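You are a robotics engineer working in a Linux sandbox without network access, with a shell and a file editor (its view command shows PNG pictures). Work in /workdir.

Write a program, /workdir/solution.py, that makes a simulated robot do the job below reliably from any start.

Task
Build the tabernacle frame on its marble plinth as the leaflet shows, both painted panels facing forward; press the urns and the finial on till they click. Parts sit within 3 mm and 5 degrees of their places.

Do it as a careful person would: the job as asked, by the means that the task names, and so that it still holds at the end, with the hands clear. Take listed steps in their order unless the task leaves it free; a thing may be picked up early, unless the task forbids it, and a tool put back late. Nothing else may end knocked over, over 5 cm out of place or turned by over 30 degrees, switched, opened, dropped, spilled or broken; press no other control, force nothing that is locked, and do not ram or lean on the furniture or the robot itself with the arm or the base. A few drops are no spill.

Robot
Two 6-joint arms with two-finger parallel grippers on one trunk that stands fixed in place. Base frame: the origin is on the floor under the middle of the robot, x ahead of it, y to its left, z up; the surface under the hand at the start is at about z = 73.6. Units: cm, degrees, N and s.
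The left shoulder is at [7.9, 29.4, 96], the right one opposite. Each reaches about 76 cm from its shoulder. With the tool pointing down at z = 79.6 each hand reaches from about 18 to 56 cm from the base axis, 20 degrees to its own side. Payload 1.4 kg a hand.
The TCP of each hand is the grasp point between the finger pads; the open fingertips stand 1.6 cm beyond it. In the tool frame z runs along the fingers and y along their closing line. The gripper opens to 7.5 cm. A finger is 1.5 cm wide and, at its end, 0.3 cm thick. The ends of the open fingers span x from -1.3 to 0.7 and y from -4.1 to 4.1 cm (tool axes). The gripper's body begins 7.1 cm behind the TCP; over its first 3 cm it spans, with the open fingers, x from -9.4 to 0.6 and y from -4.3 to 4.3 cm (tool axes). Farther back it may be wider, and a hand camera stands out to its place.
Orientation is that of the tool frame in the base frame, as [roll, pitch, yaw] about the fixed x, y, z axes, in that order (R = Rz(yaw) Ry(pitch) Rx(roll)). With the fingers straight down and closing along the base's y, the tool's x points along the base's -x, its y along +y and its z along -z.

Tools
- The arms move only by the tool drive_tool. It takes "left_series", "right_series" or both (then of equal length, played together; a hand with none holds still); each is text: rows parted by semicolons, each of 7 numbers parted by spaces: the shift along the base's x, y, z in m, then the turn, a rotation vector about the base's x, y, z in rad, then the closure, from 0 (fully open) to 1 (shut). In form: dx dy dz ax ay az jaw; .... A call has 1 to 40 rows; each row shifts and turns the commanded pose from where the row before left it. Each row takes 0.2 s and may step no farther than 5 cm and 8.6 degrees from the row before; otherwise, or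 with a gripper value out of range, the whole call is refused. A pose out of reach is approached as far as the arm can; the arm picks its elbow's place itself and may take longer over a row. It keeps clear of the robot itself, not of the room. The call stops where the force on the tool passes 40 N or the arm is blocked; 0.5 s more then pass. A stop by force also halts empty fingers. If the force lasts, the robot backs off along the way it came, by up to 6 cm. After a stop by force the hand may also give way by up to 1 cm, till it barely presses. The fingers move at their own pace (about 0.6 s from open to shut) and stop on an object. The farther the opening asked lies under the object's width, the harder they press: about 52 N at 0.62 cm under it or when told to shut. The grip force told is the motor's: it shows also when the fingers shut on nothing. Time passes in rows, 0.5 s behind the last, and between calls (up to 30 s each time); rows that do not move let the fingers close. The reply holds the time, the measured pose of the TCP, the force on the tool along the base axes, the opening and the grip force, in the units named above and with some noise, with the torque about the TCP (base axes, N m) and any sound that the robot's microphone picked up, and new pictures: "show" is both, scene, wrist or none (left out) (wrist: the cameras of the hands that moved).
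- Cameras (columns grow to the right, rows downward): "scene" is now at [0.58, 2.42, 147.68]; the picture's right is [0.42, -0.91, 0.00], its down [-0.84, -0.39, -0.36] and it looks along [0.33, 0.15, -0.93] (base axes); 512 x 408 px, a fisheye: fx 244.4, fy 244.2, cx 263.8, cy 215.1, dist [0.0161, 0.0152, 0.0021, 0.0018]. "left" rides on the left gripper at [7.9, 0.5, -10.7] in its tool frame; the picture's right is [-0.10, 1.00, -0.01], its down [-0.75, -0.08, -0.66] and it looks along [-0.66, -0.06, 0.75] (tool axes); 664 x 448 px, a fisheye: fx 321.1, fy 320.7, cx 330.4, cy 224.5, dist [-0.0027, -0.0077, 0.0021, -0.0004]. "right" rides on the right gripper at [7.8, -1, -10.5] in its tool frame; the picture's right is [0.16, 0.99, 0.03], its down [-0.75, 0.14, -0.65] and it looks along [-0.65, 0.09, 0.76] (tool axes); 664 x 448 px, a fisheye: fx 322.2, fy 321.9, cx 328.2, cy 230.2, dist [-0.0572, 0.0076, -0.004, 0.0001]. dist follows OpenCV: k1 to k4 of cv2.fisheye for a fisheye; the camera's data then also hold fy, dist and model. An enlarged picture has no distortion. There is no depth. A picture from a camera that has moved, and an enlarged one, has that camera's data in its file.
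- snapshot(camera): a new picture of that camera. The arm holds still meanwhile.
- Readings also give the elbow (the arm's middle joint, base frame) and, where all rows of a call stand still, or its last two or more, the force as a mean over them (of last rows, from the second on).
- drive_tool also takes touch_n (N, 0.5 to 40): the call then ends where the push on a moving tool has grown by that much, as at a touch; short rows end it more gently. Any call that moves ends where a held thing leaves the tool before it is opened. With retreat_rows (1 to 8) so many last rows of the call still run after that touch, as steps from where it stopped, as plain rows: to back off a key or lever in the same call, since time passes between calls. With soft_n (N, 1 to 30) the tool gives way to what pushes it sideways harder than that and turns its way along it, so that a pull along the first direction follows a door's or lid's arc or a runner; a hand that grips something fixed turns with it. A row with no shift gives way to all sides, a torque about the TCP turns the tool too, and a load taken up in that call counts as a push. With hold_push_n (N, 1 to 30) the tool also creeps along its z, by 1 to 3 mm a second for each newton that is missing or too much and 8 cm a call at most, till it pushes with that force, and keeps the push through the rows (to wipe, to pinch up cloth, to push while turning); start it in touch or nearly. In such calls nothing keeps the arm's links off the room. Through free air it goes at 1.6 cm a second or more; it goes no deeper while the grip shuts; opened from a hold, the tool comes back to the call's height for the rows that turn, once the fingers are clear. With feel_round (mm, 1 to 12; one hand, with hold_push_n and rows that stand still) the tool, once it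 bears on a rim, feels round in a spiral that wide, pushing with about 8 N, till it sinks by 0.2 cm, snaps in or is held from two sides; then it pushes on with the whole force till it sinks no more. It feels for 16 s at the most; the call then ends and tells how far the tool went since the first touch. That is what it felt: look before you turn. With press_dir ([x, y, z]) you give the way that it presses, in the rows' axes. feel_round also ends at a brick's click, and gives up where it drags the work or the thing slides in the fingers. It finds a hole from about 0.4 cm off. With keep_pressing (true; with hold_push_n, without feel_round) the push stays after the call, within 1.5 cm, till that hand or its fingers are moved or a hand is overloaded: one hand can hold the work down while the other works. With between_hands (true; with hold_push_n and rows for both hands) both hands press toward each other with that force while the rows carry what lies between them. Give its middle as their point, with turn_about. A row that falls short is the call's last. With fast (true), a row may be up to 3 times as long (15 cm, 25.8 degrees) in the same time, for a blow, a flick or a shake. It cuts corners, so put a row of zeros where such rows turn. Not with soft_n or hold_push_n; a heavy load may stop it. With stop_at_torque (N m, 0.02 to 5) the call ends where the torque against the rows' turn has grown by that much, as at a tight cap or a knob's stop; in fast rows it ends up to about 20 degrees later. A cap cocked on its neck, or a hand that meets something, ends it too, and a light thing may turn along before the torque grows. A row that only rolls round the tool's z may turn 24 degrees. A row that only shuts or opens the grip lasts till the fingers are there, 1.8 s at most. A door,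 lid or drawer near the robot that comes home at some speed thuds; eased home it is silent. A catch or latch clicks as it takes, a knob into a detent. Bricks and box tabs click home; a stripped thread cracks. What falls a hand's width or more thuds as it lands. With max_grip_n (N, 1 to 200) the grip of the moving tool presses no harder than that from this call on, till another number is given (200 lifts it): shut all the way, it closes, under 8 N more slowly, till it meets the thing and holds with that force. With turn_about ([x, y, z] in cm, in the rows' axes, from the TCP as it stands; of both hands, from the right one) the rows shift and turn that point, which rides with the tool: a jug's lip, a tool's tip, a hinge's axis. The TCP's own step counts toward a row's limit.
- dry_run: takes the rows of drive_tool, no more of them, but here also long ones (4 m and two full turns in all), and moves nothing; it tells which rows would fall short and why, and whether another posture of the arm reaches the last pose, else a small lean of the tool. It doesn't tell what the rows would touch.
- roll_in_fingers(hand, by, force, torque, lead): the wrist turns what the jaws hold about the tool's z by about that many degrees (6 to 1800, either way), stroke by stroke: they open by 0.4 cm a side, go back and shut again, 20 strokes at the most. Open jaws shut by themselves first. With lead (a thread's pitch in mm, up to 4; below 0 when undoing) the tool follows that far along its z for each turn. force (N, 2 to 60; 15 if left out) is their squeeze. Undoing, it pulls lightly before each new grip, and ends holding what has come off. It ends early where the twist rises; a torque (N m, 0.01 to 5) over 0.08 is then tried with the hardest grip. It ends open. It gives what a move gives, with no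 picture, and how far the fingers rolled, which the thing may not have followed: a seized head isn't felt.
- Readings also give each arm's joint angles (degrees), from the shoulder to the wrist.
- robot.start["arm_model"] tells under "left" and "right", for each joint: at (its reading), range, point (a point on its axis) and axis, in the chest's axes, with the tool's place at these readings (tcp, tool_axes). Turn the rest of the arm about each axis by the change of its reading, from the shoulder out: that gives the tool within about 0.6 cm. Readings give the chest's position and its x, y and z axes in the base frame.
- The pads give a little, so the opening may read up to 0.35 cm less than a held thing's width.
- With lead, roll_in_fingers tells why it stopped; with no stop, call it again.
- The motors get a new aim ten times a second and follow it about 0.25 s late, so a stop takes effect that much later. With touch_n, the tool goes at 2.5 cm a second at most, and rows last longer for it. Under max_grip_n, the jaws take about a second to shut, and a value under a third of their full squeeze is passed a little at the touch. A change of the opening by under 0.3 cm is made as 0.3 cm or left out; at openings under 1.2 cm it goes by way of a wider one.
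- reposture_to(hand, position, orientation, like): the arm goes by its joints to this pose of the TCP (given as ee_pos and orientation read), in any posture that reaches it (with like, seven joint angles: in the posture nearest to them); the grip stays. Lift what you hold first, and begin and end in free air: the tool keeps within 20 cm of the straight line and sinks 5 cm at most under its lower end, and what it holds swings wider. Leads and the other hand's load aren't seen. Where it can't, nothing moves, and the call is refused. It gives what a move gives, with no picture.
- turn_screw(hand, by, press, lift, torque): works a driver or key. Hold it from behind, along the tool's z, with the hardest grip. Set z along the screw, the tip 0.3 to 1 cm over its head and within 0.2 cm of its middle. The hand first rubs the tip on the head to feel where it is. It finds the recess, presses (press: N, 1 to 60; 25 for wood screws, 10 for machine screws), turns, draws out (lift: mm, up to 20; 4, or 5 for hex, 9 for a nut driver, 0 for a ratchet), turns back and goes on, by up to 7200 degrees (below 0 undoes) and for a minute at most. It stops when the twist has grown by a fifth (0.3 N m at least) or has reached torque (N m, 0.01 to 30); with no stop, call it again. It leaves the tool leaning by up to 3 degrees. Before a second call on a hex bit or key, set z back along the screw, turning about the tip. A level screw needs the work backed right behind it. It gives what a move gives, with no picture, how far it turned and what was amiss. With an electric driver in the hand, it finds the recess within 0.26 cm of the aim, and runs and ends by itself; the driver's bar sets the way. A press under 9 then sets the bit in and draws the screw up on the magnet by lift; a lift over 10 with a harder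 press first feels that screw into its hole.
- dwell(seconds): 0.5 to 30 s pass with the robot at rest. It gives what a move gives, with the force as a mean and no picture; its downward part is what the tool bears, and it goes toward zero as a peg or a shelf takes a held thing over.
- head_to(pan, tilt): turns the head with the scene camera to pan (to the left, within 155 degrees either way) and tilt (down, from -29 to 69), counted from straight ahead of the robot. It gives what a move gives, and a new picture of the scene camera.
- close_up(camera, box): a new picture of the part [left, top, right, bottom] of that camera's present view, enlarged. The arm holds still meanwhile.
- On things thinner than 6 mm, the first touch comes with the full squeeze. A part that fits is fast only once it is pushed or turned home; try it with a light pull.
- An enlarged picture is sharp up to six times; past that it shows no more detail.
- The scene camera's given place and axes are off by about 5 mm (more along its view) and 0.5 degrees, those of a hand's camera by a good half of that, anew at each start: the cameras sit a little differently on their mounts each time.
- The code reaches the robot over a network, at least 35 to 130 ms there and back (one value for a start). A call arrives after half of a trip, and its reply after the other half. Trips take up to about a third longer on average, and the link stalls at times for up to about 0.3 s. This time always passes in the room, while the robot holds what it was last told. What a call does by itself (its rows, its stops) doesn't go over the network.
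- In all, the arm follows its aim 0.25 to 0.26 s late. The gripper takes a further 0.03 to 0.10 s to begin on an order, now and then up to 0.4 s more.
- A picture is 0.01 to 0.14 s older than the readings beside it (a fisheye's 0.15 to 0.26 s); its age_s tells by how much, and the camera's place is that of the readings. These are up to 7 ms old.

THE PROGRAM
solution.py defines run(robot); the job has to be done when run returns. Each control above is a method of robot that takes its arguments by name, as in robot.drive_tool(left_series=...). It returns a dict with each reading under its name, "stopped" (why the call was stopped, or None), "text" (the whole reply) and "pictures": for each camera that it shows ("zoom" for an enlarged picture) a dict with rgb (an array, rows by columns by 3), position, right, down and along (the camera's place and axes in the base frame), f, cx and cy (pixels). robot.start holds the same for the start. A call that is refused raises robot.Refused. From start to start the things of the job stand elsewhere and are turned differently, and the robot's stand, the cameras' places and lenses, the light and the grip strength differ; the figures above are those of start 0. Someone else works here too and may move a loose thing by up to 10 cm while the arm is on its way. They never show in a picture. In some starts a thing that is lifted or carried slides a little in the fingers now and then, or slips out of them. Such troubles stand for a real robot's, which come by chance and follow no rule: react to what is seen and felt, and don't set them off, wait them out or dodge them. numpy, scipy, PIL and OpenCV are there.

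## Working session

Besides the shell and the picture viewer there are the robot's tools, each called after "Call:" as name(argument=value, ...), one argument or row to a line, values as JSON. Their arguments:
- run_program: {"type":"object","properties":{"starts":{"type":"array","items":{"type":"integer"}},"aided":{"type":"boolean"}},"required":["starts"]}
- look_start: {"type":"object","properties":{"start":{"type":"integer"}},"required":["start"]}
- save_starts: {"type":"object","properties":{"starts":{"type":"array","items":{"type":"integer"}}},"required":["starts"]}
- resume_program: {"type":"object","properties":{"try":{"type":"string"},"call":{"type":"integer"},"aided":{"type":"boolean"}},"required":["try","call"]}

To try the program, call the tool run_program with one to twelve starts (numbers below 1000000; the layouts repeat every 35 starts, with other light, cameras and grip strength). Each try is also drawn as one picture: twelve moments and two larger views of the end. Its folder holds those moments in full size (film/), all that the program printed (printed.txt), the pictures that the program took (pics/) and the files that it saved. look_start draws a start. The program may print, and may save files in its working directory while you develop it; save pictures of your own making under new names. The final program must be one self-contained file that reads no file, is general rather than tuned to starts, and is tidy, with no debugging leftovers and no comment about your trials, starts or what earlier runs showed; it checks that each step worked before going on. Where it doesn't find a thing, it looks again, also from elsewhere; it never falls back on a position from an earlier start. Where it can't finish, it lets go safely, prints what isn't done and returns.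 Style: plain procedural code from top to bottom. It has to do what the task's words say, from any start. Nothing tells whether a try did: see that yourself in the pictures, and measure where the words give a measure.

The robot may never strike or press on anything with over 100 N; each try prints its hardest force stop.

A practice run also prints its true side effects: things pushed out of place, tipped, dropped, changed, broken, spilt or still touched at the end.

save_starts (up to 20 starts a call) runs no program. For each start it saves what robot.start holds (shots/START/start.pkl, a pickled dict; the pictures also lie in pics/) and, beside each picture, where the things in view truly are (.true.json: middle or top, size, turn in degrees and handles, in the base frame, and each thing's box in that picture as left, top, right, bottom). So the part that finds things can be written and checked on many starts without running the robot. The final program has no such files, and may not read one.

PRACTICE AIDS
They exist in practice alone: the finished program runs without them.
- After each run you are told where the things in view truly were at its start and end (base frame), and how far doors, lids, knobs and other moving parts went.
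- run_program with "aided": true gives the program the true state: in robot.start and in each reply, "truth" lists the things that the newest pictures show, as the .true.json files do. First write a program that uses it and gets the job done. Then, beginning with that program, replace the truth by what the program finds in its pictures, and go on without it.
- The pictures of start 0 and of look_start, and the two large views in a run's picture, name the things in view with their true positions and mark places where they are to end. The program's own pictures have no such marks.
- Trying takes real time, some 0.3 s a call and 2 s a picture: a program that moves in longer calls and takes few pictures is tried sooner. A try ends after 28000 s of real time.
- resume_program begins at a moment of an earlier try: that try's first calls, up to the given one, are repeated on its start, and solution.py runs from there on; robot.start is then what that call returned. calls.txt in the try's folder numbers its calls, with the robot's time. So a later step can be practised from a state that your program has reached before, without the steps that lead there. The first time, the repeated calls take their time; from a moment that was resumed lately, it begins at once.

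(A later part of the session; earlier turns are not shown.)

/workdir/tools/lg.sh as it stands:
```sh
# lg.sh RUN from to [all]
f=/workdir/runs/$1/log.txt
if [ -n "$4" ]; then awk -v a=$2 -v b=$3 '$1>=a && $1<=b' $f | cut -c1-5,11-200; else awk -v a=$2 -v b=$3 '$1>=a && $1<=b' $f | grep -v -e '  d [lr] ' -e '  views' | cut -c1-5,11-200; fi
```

Call:
run_program(
  starts=[42,8,9,10,11,12,13,14],
  aided=true,
)

```text
start 42: the program ran to its end; ended at 1452 s after 820 calls; force stops 0; side effects: none; picture: runs/031_start42/film.png
truly, at the start (base frame, cm): marble plinth middle [49.5, -0.4, 75.5], turned -106.0 degrees; blue pedestal middle [35.1, 6.0, 76.3], turned -18.0 degrees; column base middle [39.6, -22.6, 75.1], turned -11.0 degrees; red column middle [50.0, -27.9, 79.5], turned 120.0 degrees; column capital middle [31.3, -28.8, 74.7], turned 164.0 degrees; blue pedestal middle [51.7, -44.8, 76.3], turned -89.0 degrees; column base middle [48.2, -39.8, 75.1], turned -113.0 degrees; red column middle [48.9, -32.2, 79.5], turned 73.0 degrees; blue apron panel middle [57.2, -1.7, 75.6], turned 88.0 degrees; gilt sill middle [32.0, 18.3, 74.5], turned 80.0 degrees; landscape panel middle [57.8, -31.5, 80.2], turned -138.0 degrees; blue frieze middle [41.3, 25.9, 75.9], turned 72.0 degrees; gilt cornice middle [52.3, 24.3, 74.8], turned -77.0 degrees; gilt pediment middle [66.3, 25.8, 76.1], turned 167.0 degrees; gilt urn middle [32.7, -10.6, 75.1], turned -51.0 degrees; gilt urn middle [36.9, -34.6, 75.1], turned 141.0 degrees
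truly, at the end (base frame, cm): marble plinth middle [49.5, -0.4, 75.5], turned -106.0 degrees; blue pedestal middle [51.6, 6.4, 78.2], turned 74.0 degrees; column base middle [51.6, 6.5, 81.0], turned 17.0 degrees; red column middle [51.6, 6.5, 86.9], turned -116.0 degrees; column capital middle [51.6, 6.5, 90.8], turned -104.0 degrees; column base middle [47.5, -7.2, 81.0], turned 112.0 degrees; red column middle [47.6, -7.2, 86.9], turned 104.0 degrees; column capital middle [47.6, -7.2, 90.8], turned 164.0 degrees; gilt sill middle [49.6, -0.4, 79.3], turned -107.0 degrees; landscape panel middle [49.6, -0.4, 85.3], turned -107.0 degrees; blue frieze middle [49.7, -0.3, 93.5], turned 73.0 degrees; gilt cornice middle [49.6, -0.3, 94.5], turned 74.0 degrees; gilt pediment middle [49.7, -0.4, 96.8], turned -106.0 degrees; gilt urn middle [51.9, 7.2, 96.3], turned 105.0 degrees; gilt urn middle [47.4, -7.9, 96.3], turned -122.0 degrees; red finial middle [49.6, -0.4, 99.6], turned -134.0 degrees

start 8: the program ran to its end; ended at 1566 s after 934 calls; force stops 0; side effects: none; picture: runs/031_start8/film.png
truly, at the start (base frame, cm): marble plinth middle [48.3, 5.5, 76.7], turned -79.0 degrees; blue pedestal middle [31.3, 13.7, 77.6], turned 3.0 degrees; column base middle [37.9, 10.0, 76.4], turned -68.0 degrees; red column middle [55.4, -22.3, 80.9], turned -104.0 degrees; column capital middle [51.0, -21.8, 75.9], turned 57.0 degrees; blue pedestal middle [45.7, -20.8, 77.6], turned -26.0 degrees; column base middle [34.4, -18.6, 76.4], turned -157.0 degrees; red column middle [54.4, -28.2, 80.9], turned 30.0 degrees; column capital middle [38.4, -44.8, 75.9], turned 130.0 degrees; blue apron panel middle [60.8, 4.9, 76.9], turned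 95.0 degrees; gilt sill middle [51.7, 31.4, 75.8], turned 95.0 degrees; landscape panel middle [63.9, -26.0, 81.5], turned 151.0 degrees; blue frieze middle [43.9, 30.1, 77.2], turned 90.0 degrees; gilt cornice middle [37.7, 23.9, 76.0], turned 95.0 degrees; gilt pediment middle [65.5, 35.7, 77.4], turned 146.0 degrees; gilt urn middle [50.3, -44.2, 76.3], turned 134.0 degrees
truly, at the end (base frame, cm): marble plinth middle [48.3, 5.5, 76.7], turned -79.0 degrees; column base middle [46.9, 12.6, 82.4], turned -104.0 degrees; red column middle [49.8, -1.7, 88.4], turned 63.0 degrees; column base middle [49.8, -1.7, 82.4], turned -33.0 degrees; red column middle [47.0, 12.6, 88.4], turned 30.0 degrees; gilt sill middle [48.3, 5.5, 80.6], turned -79.0 degrees; landscape panel middle [48.3, 5.5, 86.8], turned -79.0 degrees; blue frieze middle [48.4, 5.4, 95.2], turned 101.0 degrees; gilt cornice middle [48.5, 5.4, 96.2], turned 101.0 degrees; gilt pediment middle [48.5, 5.3, 98.5], turned 101.0 degrees; gilt urn middle [50.0, -2.5, 98.0], turned -108.0 degrees; gilt urn middle [46.8, 13.3, 98.0], turned 131.0 degrees; red finial middle [48.5, 5.3, 101.3], turned -151.0 degrees

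start 9: the program ran to its end; ended at 827 s after 365 calls; force stops 0; side effects: none; picture: runs/031_start9/film.png
truly, at the start (base frame, cm): marble plinth middle [44.2, 8.5, 75.7], turned -168.0 degrees; blue pedestal middle [43.4, -7.3, 76.5], turned 152.0 degrees; column base middle [64.3, -8.0, 75.4], turned -128.0 degrees; red column middle [56.3, -15.1, 79.6], turned -116.0 degrees; column capital middle [32.7, -12.2, 74.1], turned 17.0 degrees; blue pedestal middle [45.8, -33.8, 76.5], turned -15.0 degrees; column base middle [38.9, -35.9, 75.4], turned 169.0 degrees; red column middle [55.6, -20.0, 79.6], turned -172.0 degrees; column capital middle [50.8, -9.0, 75.0], turned 76.0 degrees; blue apron panel middle [62.7, 12.0, 75.9], turned 93.0 degrees; gilt sill middle [38.0, 28.8, 74.8], turned 102.0 degrees; landscape panel middle [65.8, -19.8, 80.3], turned -37.0 degrees; blue frieze middle [47.9, 44.3, 76.1], turned -85.0 degrees; gilt cornice middle [56.4, 37.5, 75.1], turned 81.0 degrees; gilt pediment middle [68.4, 42.3, 76.3], turned -139.0 degrees; gilt urn middle [40.4, -25.1, 75.3], turned -18.0 degrees
truly, at the end (base frame, cm): marble plinth middle [44.2, 8.5, 75.7], turned -168.0 degrees; blue pedestal middle [51.0, 9.9, 78.4], turned -169.0 degrees; column base middle [64.3, -8.0, 75.4], turned -128.0 degrees; red column middle [56.3, -15.1, 79.6], turned -116.0 degrees; column capital middle [32.7, -12.2, 74.1], turned 17.0 degrees; blue pedestal middle [44.7, -31.6, 76.5], turned 0.0 degrees; column base middle [38.9, -35.9, 75.4], turned 169.0 degrees; red column middle [55.6, -20.0, 79.6], turned -172.0 degrees; column capital middle [50.8, -9.0, 75.0], turned 76.0 degrees; blue apron panel middle [42.8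, 9.8, 76.4], turned -170.0 degrees; gilt sill middle [38.0, 28.8, 74.8], turned 102.0 degrees; landscape panel middle [65.8, -19.8, 80.3], turned -37.0 degrees; blue frieze middle [47.9, 44.3, 76.1], turned -85.0 degrees; gilt cornice middle [56.4, 37.5, 75.1], turned 81.0 degrees; gilt pediment middle [68.4, 42.3, 76.3], turned -139.0 degrees; gilt urn middle [40.4, -25.1, 75.3], turned -18.0 degrees

start 10: the program ran to its end; ended at 1473 s after 822 calls; force stops 0; side effects: none; picture: runs/031_start10/film.png
truly, at the start (base frame, cm): marble plinth middle [47.0, 19.6, 77.1], turned -103.0 degrees; blue pedestal middle [38.2, 18.9, 78.0], turned 9.0 degrees; column base middle [53.2, -28.0, 76.8], turned 39.0 degrees; red column middle [45.9, -10.8, 81.3], turned 46.0 degrees; column capital middle [53.2, -21.6, 76.3], turned 57.0 degrees; blue pedestal middle [35.3, -2.5, 78.0], turned -113.0 degrees; column base middle [62.7, -14.1, 76.8], turned -120.0 degrees; red column middle [45.7, -15.7, 81.3], turned -58.0 degrees; column capital middle [51.3, -0.9, 76.3], turned -10.0 degrees; blue apron panel middle [56.8, 17.3, 77.3], turned 87.0 degrees; gilt sill middle [31.0, 23.7, 76.1], turned 91.0 degrees; landscape panel middle [56.7, -15.6, 81.9], turned 152.0 degrees; blue frieze middle [38.8, 55.3, 77.6], turned -73.0 degrees; gilt cornice middle [52.0, 51.6, 76.4], turned 108.0 degrees; gilt pediment middle [63.7, 50.9, 77.7], turned 23.0 degrees; gilt urn middle [34.6, 9.8, 76.7], turned -136.0 degrees
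truly, at the end (base frame, cm): marble plinth middle [47.0, 19.6, 77.1], turned -103.0 degrees; column base middle [48.7, 26.7, 82.8], turned 99.0 degrees; red column middle [48.8, 26.7, 88.8], turned 120.0 degrees; column base middle [45.4, 12.5, 82.8], turned -81.0 degrees; red column middle [45.4, 12.5, 88.8], turned -11.0 degrees; gilt sill middle [47.1, 19.6, 81.0], turned -103.0 degrees; landscape panel middle [47.1, 19.5, 87.2], turned -103.0 degrees; blue frieze middle [47.2, 19.7, 95.6], turned -103.0 degrees; gilt cornice middle [47.1, 19.7, 96.6], turned 77.0 degrees; gilt pediment middle [47.2, 19.7, 98.9], turned -103.0 degrees; gilt urn middle [49.0, 27.5, 98.5], turned -166.0 degrees; gilt urn middle [45.3, 11.8, 98.5], turned -117.0 degrees; red finial middle [47.2, 19.7, 101.7], turned -160.0 degrees

start 11: the program ran to its end; ended at 1150 s after 639 calls; force stops 0; side effects: none; picture: runs/031_start11/film.png
truly, at the start (base frame, cm): marble plinth middle [38.5, 30.2, 75.8], turned -167.0 degrees; blue pedestal middle [52.7, 7.7, 76.7], turned 173.0 degrees; column base middle [37.5, 9.7, 75.5], turned -108.0 degrees; red column middle [45.9, -1.2, 80.0], turned 15.0 degrees; column capital middle [56.2, -18.1, 75.1], turned -88.0 degrees; blue pedestal middle [35.7, -5.1, 76.7], turned -72.0 degrees; column base middle [50.7, -13.6, 75.5], turned -89.0 degrees; red column middle [46.0, -7.9, 80.0], turned -147.0 degrees; column capital middle [63.1, -8.1, 75.1], turned 99.0 degrees; blue apron panel middle [52.5, 26.2, 76.0], turned 96.0 degrees; gilt sill middle [22.2, 51.9, 74.9], turned -99.0 degrees; landscape panel middle [56.4, -5.8, 80.7], turned 96.0 degrees; blue frieze middle [33.4, 49.9, 76.3], turned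 -80.0 degrees; gilt cornice middle [44.2, 52.6, 75.2], turned 95.0 degrees; gilt pediment middle [54.3, 55.1, 76.5], turned -107.0 degrees; gilt urn middle [42.9, 12.4, 75.4], turned -65.0 degrees
truly, at the end (base frame, cm): marble plinth middle [38.5, 30.2, 75.8], turned -167.0 degrees; red column middle [45.8, 31.9, 87.6], turned -154.0 degrees; column base middle [31.4, 28.5, 81.6], turned -52.0 degrees; red column middle [31.4, 28.5, 87.6], turned -134.0 degrees; gilt sill middle [38.6, 30.2, 79.8], turned -167.0 degrees; landscape panel middle [38.7, 30.2, 86.0], turned -167.0 degrees; gilt cornice middle [38.6, 30.2, 95.5], turned 14.0 degrees; gilt pediment middle [38.6, 30.2, 97.8], turned -166.0 degrees; gilt urn middle [46.5, 32.1, 97.3], turned 118.0 degrees; gilt urn middle [30.7, 28.4, 97.3], turned -116.0 degrees; red finial middle [38.6, 30.2, 100.6], turned -105.0 degrees

start 12: the program ran to its end; ended at 267 s after 161 calls; force stops 0; side effects: none; picture: runs/031_start12/film.png
truly, at the start (base frame, cm): marble plinth middle [43.3, -8.3, 76.1], turned -103.0 degrees; blue pedestal middle [50.8, -22.2, 76.9], turned -120.0 degrees; column base middle [47.5, -29.1, 75.7], turned 31.0 degrees; red column middle [45.5, -35.8, 80.0], turned -24.0 degrees; column capital middle [33.7, -45.8, 75.3], turned 149.0 degrees; blue pedestal middle [21.7, -34.0, 76.4], turned -91.0 degrees; column base middle [55.4, -37.7, 75.7], turned -161.0 degrees; red column middle [44.8, -39.5, 80.0], turned 51.0 degrees; column capital middle [45.1, -48.5, 75.3], turned -2.0 degrees; blue apron panel middle [54.7, -10.3, 76.2], turned 83.0 degrees; gilt sill middle [30.6, -0.9, 75.1], turned -97.0 degrees; landscape panel middle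 [51.6, -42.1, 80.7], turned 4.0 degrees; blue frieze middle [41.5, 19.0, 76.5], turned 68.0 degrees; gilt cornice middle [50.8, 18.2, 75.4], turned 78.0 degrees; gilt pediment middle [35.2, 24.2, 76.7], turned -121.0 degrees; gilt urn middle [31.5, -25.6, 75.6], turned 169.0 degrees
truly, at the end (base frame, cm): marble plinth middle [43.3, -8.3, 76.1], turned -103.0 degrees; blue pedestal middle [45.0, -1.6, 78.8], turned -14.0 degrees; column base middle [47.5, -29.1, 75.7], turned 31.0 degrees; red column middle [45.5, -35.8, 80.0], turned -24.0 degrees; column capital middle [33.7, -45.8, 75.3], turned 149.0 degrees; blue pedestal middle [21.7, -34.0, 76.4], turned -91.0 degrees; column base middle [55.4, -37.7, 75.7], turned -161.0 degrees; red column middle [44.8, -39.5, 80.0], turned 51.0 degrees; column capital middle [45.1, -48.5, 75.3], turned -2.0 degrees; blue apron panel middle [43.3, -8.4, 77.5], turned -104.0 degrees; gilt sill middle [30.6, -0.9, 75.1], turned -97.0 degrees; landscape panel middle [51.6, -42.1, 80.7], turned 4.0 degrees; blue frieze middle [41.5, 19.0, 76.5], turned 68.0 degrees; gilt cornice middle [50.8, 18.2, 75.4], turned 78.0 degrees; gilt pediment middle [35.2, 24.2, 76.7], turned -121.0 degrees; gilt urn middle [31.5, -25.6, 75.6], turned 169.0 degrees

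start 13: the program ran to its end; ended at 1178 s after 681 calls; force stops 0; side effects: none; picture: runs/031_start13/film.png
truly, at the start (base frame, cm): marble plinth middle [43.1, 8.9, 77.1], turned 2.0 degrees; blue pedestal middle [35.9, -8.9, 77.9], turned -98.0 degrees; column base middle [71.3, -15.6, 76.7], turned 70.0 degrees; red column middle [55.8, -16.4, 81.1], turned 102.0 degrees; column capital middle [53.0, 20.0, 76.3], turned 13.0 degrees; blue pedestal middle [49.0, -40.1, 77.9], turned 68.0 degrees; column base middle [37.5, -4.1, 76.7], turned 10.0 degrees; red column middle [56.9, -25.0, 81.1], turned 118.0 degrees; column capital middle [49.0, -7.4, 76.3], turned -127.0 degrees; blue apron panel middle [60.8, 7.5, 77.2], turned 94.0 degrees; gilt sill middle [50.8, 34.8, 76.1], turned -88.0 degrees; landscape panel middle [64.7, -21.8, 81.8], turned 1.0 degrees; blue frieze middle [42.9, 34.5, 77.5], turned 89.0 degrees; gilt cornice middle [35.4, 26.4, 76.4], turned -89.0 degrees; gilt pediment middle [62.4, 40.0, 77.7], turned 49.0 degrees; gilt urn middle [58.6, -2.9, 76.6], turned -45.0 degrees
truly, at the end (base frame, cm): marble plinth middle [43.1, 8.9, 77.1], turned 2.0 degrees; column base middle [36.0, 8.7, 82.7], turned 61.0 degrees; red column middle [36.0, 8.6, 88.6], turned 147.0 degrees; column capital middle [36.0, 8.6, 92.5], turned 2.0 degrees; blue pedestal middle [36.0, 8.7, 79.8], turned 92.0 degrees; gilt sill middle [43.2, 9.0, 80.9], turned 2.0 degrees; blue frieze middle [43.3, 8.9, 95.3], turned 2.0 degrees; gilt cornice middle [43.2, 8.9, 96.3], turned 2.0 degrees; gilt pediment middle [43.3, 8.9, 98.5], turned 2.0 degrees; gilt urn middle [51.2, 9.2, 98.1], turned 64.0 degrees; gilt urn middle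 [35.3, 8.6, 98.1], turned 154.0 degrees; red finial middle [43.3, 8.9, 101.3], turned 81.0 degrees

start 14: the program ran to its end; ended at 891 s after 540 calls; force stops 0; side effects: none; picture: runs/031_start14/film.png
truly, at the start (base frame, cm): marble plinth middle [41.8, 19.5, 76.7], turned -50.0 degrees; blue pedestal middle [35.4, 35.4, 77.6], turned 94.0 degrees; column base middle [28.5, 21.6, 76.4], turned 40.0 degrees; red column middle [47.2, 0.6, 80.8], turned 126.0 degrees; column capital middle [41.7, -21.7, 75.9], turned 72.0 degrees; blue pedestal middle [32.8, -10.5, 77.6], turned -126.0 degrees; column base middle [32.4, -21.6, 76.4], turned 96.0 degrees; red column middle [47.6, -5.0, 80.8], turned 71.0 degrees; column capital middle [34.2, 6.8, 75.9], turned -61.0 degrees; blue apron panel middle [55.0, 25.8, 76.9], turned 92.0 degrees; gilt sill middle [32.5, 51.6, 75.7], turned 90.0 degrees; landscape panel middle [57.7, -6.5, 81.5], turned 147.0 degrees; blue frieze middle [38.5, 54.1, 77.1], turned 88.0 degrees; gilt cornice middle [46.7, 53.4, 76.0], turned 86.0 degrees; gilt pediment middle [57.4, 58.2, 77.3], turned 120.0 degrees; gilt urn middle [46.3, 5.6, 76.3], turned 79.0 degrees
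truly, at the end (base frame, cm): marble plinth middle [41.8, 19.5, 76.7], turned -50.0 degrees; blue pedestal middle [37.3, 25.1, 79.5], turned 40.0 degrees; column base middle [37.3, 25.1, 82.3], turned 163.0 degrees; red column middle [37.3, 25.1, 88.3], turned -50.0 degrees; column capital middle [46.4, 14.0, 92.3], turned 39.0 degrees; blue pedestal middle [46.4, 14.0, 79.5], turned -50.0 degrees; column base middle [46.4, 14.0, 82.3], turned 145.0 degrees; red column middle [46.4, 14.0, 88.3], turned -55.0 degrees; column capital middle [37.3, 25.1, 92.3], turned -52.0 degrees; gilt sill middle [41.9, 19.5, 80.5], turned -51.0 degrees; landscape panel middle [41.9, 19.5, 86.7], turned -50.0 degrees; blue frieze middle [41.8, 19.6, 95.0], turned -51.0 degrees; gilt cornice middle [41.9, 19.6, 96.0], turned -50.0 degrees; gilt pediment middle [41.9, 19.6, 98.3], turned 130.0 degrees; gilt urn middle [46.0, 5.7, 76.3], turned 152.0 degrees; gilt urn middle [40.6, -6.3, 76.3], turned 161.0 degrees
```

```bash
cd /workdir && python tools/sum.py 031
```

```text
031_start10: {12 miss } apron/l pedes/l pedes/l sill/l(135 m0.76 s0.3) +base/r base/l +lands/r base/r colum/l colum/r lands/l(327 m0.99 s0.3) capit/l~*~*~*~*~~*~* +capit/r capit/l** friez/l(504 m0.81 s0.6)(507 m0.77 s0.3)(510 m0.73 s0.4)(513 m0.85 s0.4) corni/lp pedim/lp +finia/r finia/r(610 m0.69 s0.7)
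   [611 Setback: the grip on the finial no longer suits its seat](615 m0.69 s0.1) {635 miss } finia/l(647 m0.80 s1.0)(650 m0.66 s0.7)
   [654 Setback: the grip on the finial no longer suits its seat] {677 miss } finia/r <711 snap> P15 +urn/l urn/l~ <768 snap> P12 urn/r~ <808 snap> P12 {822 miss } 
  END 822 1702s open []
031_start11: {12 miss capital} {41 miss } apron/l pedes/l pedes/l sill/l base/l base/r colum/l** colum/l lands/l +capit/r capit/l(339 m0.88 s0.3) +capit/r capit/l friez/l(415 m0.92 s0.5) corni/l pedim/l finia/r <522 snap> P15 +urn/l urn/l <585 snap> P18 urn/r~ <625 snap> P15 {639 miss } 
  END 639 1306s open []
031_start12: {12 miss urn} {42 miss } apron/r pedes/r~
   [106 Setback: no hand can bring the pedestal to its seat] {116 miss }
   [116 Setback: no hand can bring the pedestal to its seat] {125 miss }
   [125 Setback: no hand can bring the pedestal to its seat] {134 miss }
   [134 Setback: no hand can bring the pedestal to its seat] {143 miss }
   [143 Setback: no hand can bring the pedestal to its seat] {152 miss }
   [152 Setback: no hand can bring the pedestal to its seat] {161 miss }
   [161 Setback: no hand can bring the pedestal to its seat] 
  END 161  276s open [('pedestal', 7.5, 2, 1.2), ('sill', 0, 5, 2), ('base', -7.5, 6.2, 0.8), ('base', 7.
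031_start13: {12 miss } apron/l(55 m1.00 s0.3) pedes/l pedes/r~(126 m0.81 s0.3)**** sill/l(178 m0.92 s0.3) base/l +lands/r base/rp~ colum/r colum/r lands/l capit/l capit/l friez/l** corni/l** pedim/l finia/l <581 snap> P15 urn/l <621 snap> P12 urn/r <667 snap> P15 {681 miss } 
  END 681 1376s open []
031_start14: {12 miss } apron/l pedes/l pedes/l sill/l base/l base/l colum/l colum/l
   [270 Setback: the painted side of the landscape is not clear] {280 miss }
   [282 Setback: the painted side of the landscape is not clear] {292 miss } +lands/r lands/l capit/l capit/l** friez/l corni/l pedim/lp
   [485 Setback: no hand can bring the finial to its seat] {495 miss }
   [495 Setback: no hand can bring the finial to its seat] {504 miss }
   [504 Setback: no hand can bring the finial to its seat] {513 miss }
   [513 Setback: no hand can bring the finial to its seat] {522 miss }
   [522 Setback: no hand can bring the finial to its seat] {531 miss }
   [531 Setback: no hand can bring the finial to its seat] {540 miss }
   [540 Setback: no hand can bring the finial to its seat] 
  END 540  889s open [('finial', 0, 25.4, 0.9), ('urn', -8.3, 21.8, 0.9), ('urn', 8.3, 21.8, 0.9)]
031_start42: {12 miss } +apron/r apron/l pedes/l~ pedes/r(146 m0.91 s0.5) sill/l(172 m0.66 s0.0)(181 m0.72 s0.3) base/r base/r colum/r colum/r(280 m0.87 s0.3)~~*~~**~*~****
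   [362 Setback: the column does not go onto its seat] {387 miss } colum/r lands/r* +capit/r capit/l capit/r friez/r +corni/l corni/r +pedim/l(640 m0.77 s0.4) pedim/r finia/r*~ <720 snap> P21 <721 pop> urn/l <769 snap> P15 urn/r(784 m0.82 s0.3) <806 snap> P18 {820 miss } 
  END 820 1794s open []
031_start8: {12 miss } +apron/l(51 m0.81 s0.3) apron/r**~ pedes/l pedes/r(143 m0.85 s0.5) sill/l~ base/l base/r colum/r* colum/r lands/r
   [345 Setback: the landscape does not sit right] {355 miss } lands/l(368 m0.93 s1.0) +capit/r capit/l capit/r friez/l(477 m0.68 s0.2)~*~ corni/l(515 m0.89 s0.3)(527 m0.71 s0.3)*(535 m0.95 s0.3)*~(558 m0.78 s0.3)*(561 m0.94 s0.3)
   [572 Setback: the cornice does not sit right] {582 miss } corni/l(596 m0.83 s0.3)
   [615 Setback: the cornice does not sit right] {625 miss } corni/r~*~~~
   [683 Setback: the cornice does not sit right] {693 miss } corni/l pedim/l(733 m0.80 s0.9)(736 m0.87 s0.8) finia/r P30
   [792 Setback: the finial did not click] {802 miss } P30
   [821 Setback: the finial did not click] {831 miss } <840 snap> P12 urn/l <874 snap> P9 urn/r(891 m0.57 s0.2)(894 m0.85 s0.3)~ <920 snap> P15 {934 miss } 
  END 934 2174s open []
031_start9: {12 miss } apron/l(52 m0.99 s0.3) pedes/l pedes/r~*~***~~****
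   [193 Setback: the pedestal does not go onto its seat] {219 miss apron} {221 miss apron} {224 miss apron} {227 miss apron} {229 miss apron} {232 miss apron} {235 miss apron}
   [235 Setback: the apron is not in sight] {245 miss apron} {247 miss apron} {250 miss apron} {253 miss apron} {255 miss apron} {258 miss apron} {260 miss apron}
   [260 Setback: the apron is not in sight] {270 miss apron} {272 miss apron} {275 miss apron} {278 miss apron} {281 miss apron} {283 miss apron} {286 miss apron}
   [286 Setback: the apron is not in sight] {296 miss apron} {298 miss apron} {301 miss apron} {304 miss apron} {307 miss apron} {309 miss apron} {312 miss apron}
   [312 Setback: the apron is not in sight] {322 miss apron} {324 miss apron} {327 miss apron} {330 miss apron} {332 miss apron} {335 miss apron} {337 miss apron}
   [337 Setback: the apron is not in sight] {347 miss apron} {349 miss apron} {352 miss apron} {355 miss apron} {357 miss apron} {361 miss apron} {365 miss apron}
   [365 Setback: the apron is not in sight] 
  END 365  643s open [('apron', 0, 1.4, 0.6), ('pedestal', 7.5, 2, 1.2), ('sill', 0, 5, 2), ('base', -7.5
```

```bash
cd /workdir && F="grep -e low -e == -e wig -e seen -e >>"; bash tools/lg.sh 031_start9 96 135 | grep -v look; bash tools/lg.sh 031_start9 136 195 | $F; echo; bash tools/lg.sh 031_start13 100 165 | $F; ls runs/031_start9/o01[1-3]* | xargs -n1 basename | tr '\n' ' '
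```

```text
  99     seen [0.89 0.1  0.37 0.75] [0.06 0.01 0.  ] [ 0.21  0.36 -0.53]
  99  dump pedestal
 100  == pedestal 8 right True w3.5 tilt 10 10
 111    held pedestal m0.99 [-0.15 -0.01 -0.06] [0.09 0.19 0.19] w 3.47
 114    held pedestal m0.87 [ 0. -0.  0.] [0. 0. 0.] w 3.47
 117    held pedestal m0.89 [ 0. -0.  0.] [0. 0. 0.] w 3.47
 120    held pedestal m0.89 [ 0. -0.  0.] [0. 0. 0.] w 3.47
 120      hov [0. 0. 0.] [ 0.01 -0.05  0.03] [ 0.  -0.1 -0.1] sight 14
 121      low 0.32 [ 0.02 -0.04  0.81] [ 0.1  0.1 -0. ] [-0.  0.  3.]
 122      wig      [ 0.01 -0.04  0.8 ] [0.2 0.1 0.1] [-2. -2.  2.]
 126    held pedestal m0.90 [ 0. -0.  0.] [0. 0. 0.] w 3.47
 126      hov [-0.15 -0.04  0.  ] [ 0.05  0.1  -0.02] [ 0.1  0.1 -0.2] sight 14
 129    held pedestal m0.90 [ 0. -0.  0.] [0. 0. 0.] w 3.47
 129      hov [-0.15 -0.04  0.  ] [-0.06 -0.09  0.03] [-0.2  0.1  0.2] sight 14
 132    held pedestal m0.89 [ 0. -0.  0.] [0. 0. 0.] w 3.47
 132      hov [-0.15 -0.04  0.  ] [ 0.01  0.1  -0.02] [ 0.1 -0.2 -0.1] sight 14
 135    held pedestal m0.90 [ 0. -0.  0.] [0. 0. 0.] w 3.47
 135      hov [-0.15 -0.04  0.  ] [ 0.02 -0.1   0.02] [-0.1  0.  -0.1] sight 14
 136      low 0.32 [-0.05  0.01  0.77] [ 0.1 -0.2 -0.1] [-0. -0.  3.]
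 137      wig      [-0.05  0.    0.77] [ 0.3 -0.   0.1] [2. 2. 3.]
 142      low 0.32 [0.19 0.04 1.2 ] [-0.   0.   0.4] [3. 4. 5.]
 147      low 0.32 [-0.13  0.14  1.17] [-0.1  0.   0.1] [2. 3. 5.]
 155      low 0.32 [ 0.01 -0.08  0.81] [ 0.2 -0.  -0.3] [-2. -2.  3.]
 156      wig      [-0.02 -0.05  0.82] [0.3 0.2 0. ] [-0. -0.  3.]
 164      low 0.32 [-0.07 -0.    0.81] [-0.   0.1  0.4] [3. 3. 3.]
 165      wig      [-0.04 -0.04  0.8 ] [0.2 0.  0.4] [-2. -1.  4.]
 170      low 0.32 [-0.25  0.02  1.18] [ 0.1 -0.1 -0.3] [2. 2. 6.]
 175      low 0.32 [ 0.25 -0.18  1.16] [0.1 0.1 0.2] [-0.  0.  5.]
 180      low 0.32 [-0.19 -0.17  1.17] [-0.1 -0.1  0.1] [2. 3. 4.]
 191      low 0.32 [0.24 0.19 1.22] [ 0.3 -0.4  0.2] [3. 5. 5.]
 193  >> Setback: the pedestal does not go onto its seat

 120      low 0.35 [-0.07  0.    0.45] [-0.   0.   0.1] [-2. -2.  1.]
 121      low -0.35 [-0.08 -0.03  0.35] [-0.1  0.1  0.1] [3. 4. 5.]
 122      wig      [-0.12 -0.01  0.35] [0.3 0.3 0.2] [-0. -1.  2.]
 127      low 0.35 [-0.16 -0.08  1.1 ] [-0.  -1.7 -0.1] [2. 3. 5.]
 141      low 0.31 [ 0.22 -0.16  1.1 ] [ 0.3 -0.  -0.1] [1. 2. 7.]
 152      low 0.35 [0.1  0.17 1.1 ] [ 0.3  0.  -0. ] [-3. -2.  2.]
 157      low 0.35 [ 0.   -0.07  0.36] [0.2 0.1 0. ] [-0.  0.  1.]
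 158      low -0.40 [ 0.02 -0.05 -0.02] [ 0.2  0.1 -0.1] [0. 1. 3.]
 162     seen [0.91 0.75 0.43 0.75] [ 0.   -0.03 -0.01] [ 0.12 -0.25 -0.07]
 163  == sill 7 left True w5.0 tilt 0 0
o0111_pedestal.jpg o0111_pedestal_s.jpg o0114_pedestal.jpg o0114_pedestal_s.jpg o0117_pedestal.jpg o0117_pedestal_s.jpg o0120_pedestal.jpg o0120_pedestal_s.jpg o0126_pedestal.jpg o0126_pedestal_s.jpg o0129_pedestal.jpg o0129_pedestal_s.jpg o0132_pedestal.jpg o0132_pedestal_s.jpg o0135_pedestal.jpg o0135_pedestal_s.jpg 
```

```bash
cd /workdir && ls src tools exp && wc -l src/*.py
```

```text
exp:
dbg.py
e1.py
e2.py
e3.py
e4.py
lib0.py
survey0.py

src:
00_head.py
10_geom.py
20_shapes.py
25_kit.py
30_camera.py
40_fit.py
50_find.py
60_arm.py
62_body.py
65_move.py
70_look.py
80_plan.py
82_stock.py
85_skill.py
90_run.py

tools:
allplan.sh
ba.py
bav.py
build.py
crop.py
dev.py
dims.py
ed.py
errfit.py
ext.py
gap.py
lay.py
lg.sh
mkworlds.py
mont.py
refind.py
relook.py
resid.py
sol.py
sum.py
t1.py
t2.py
tfind.py
tplan.py
    16 src/00_head.py
    61 src/10_geom.py
   113 src/20_shapes.py
   124 src/25_kit.py
   210 src/30_camera.py
    95 src/40_fit.py
   206 src/50_find.py
   146 src/60_arm.py
    68 src/62_body.py
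   237 src/65_move.py
   151 src/70_look.py
   238 src/80_plan.py
   167 src/82_stock.py
   267 src/85_skill.py
    66 src/90_run.py
  2165 total
```

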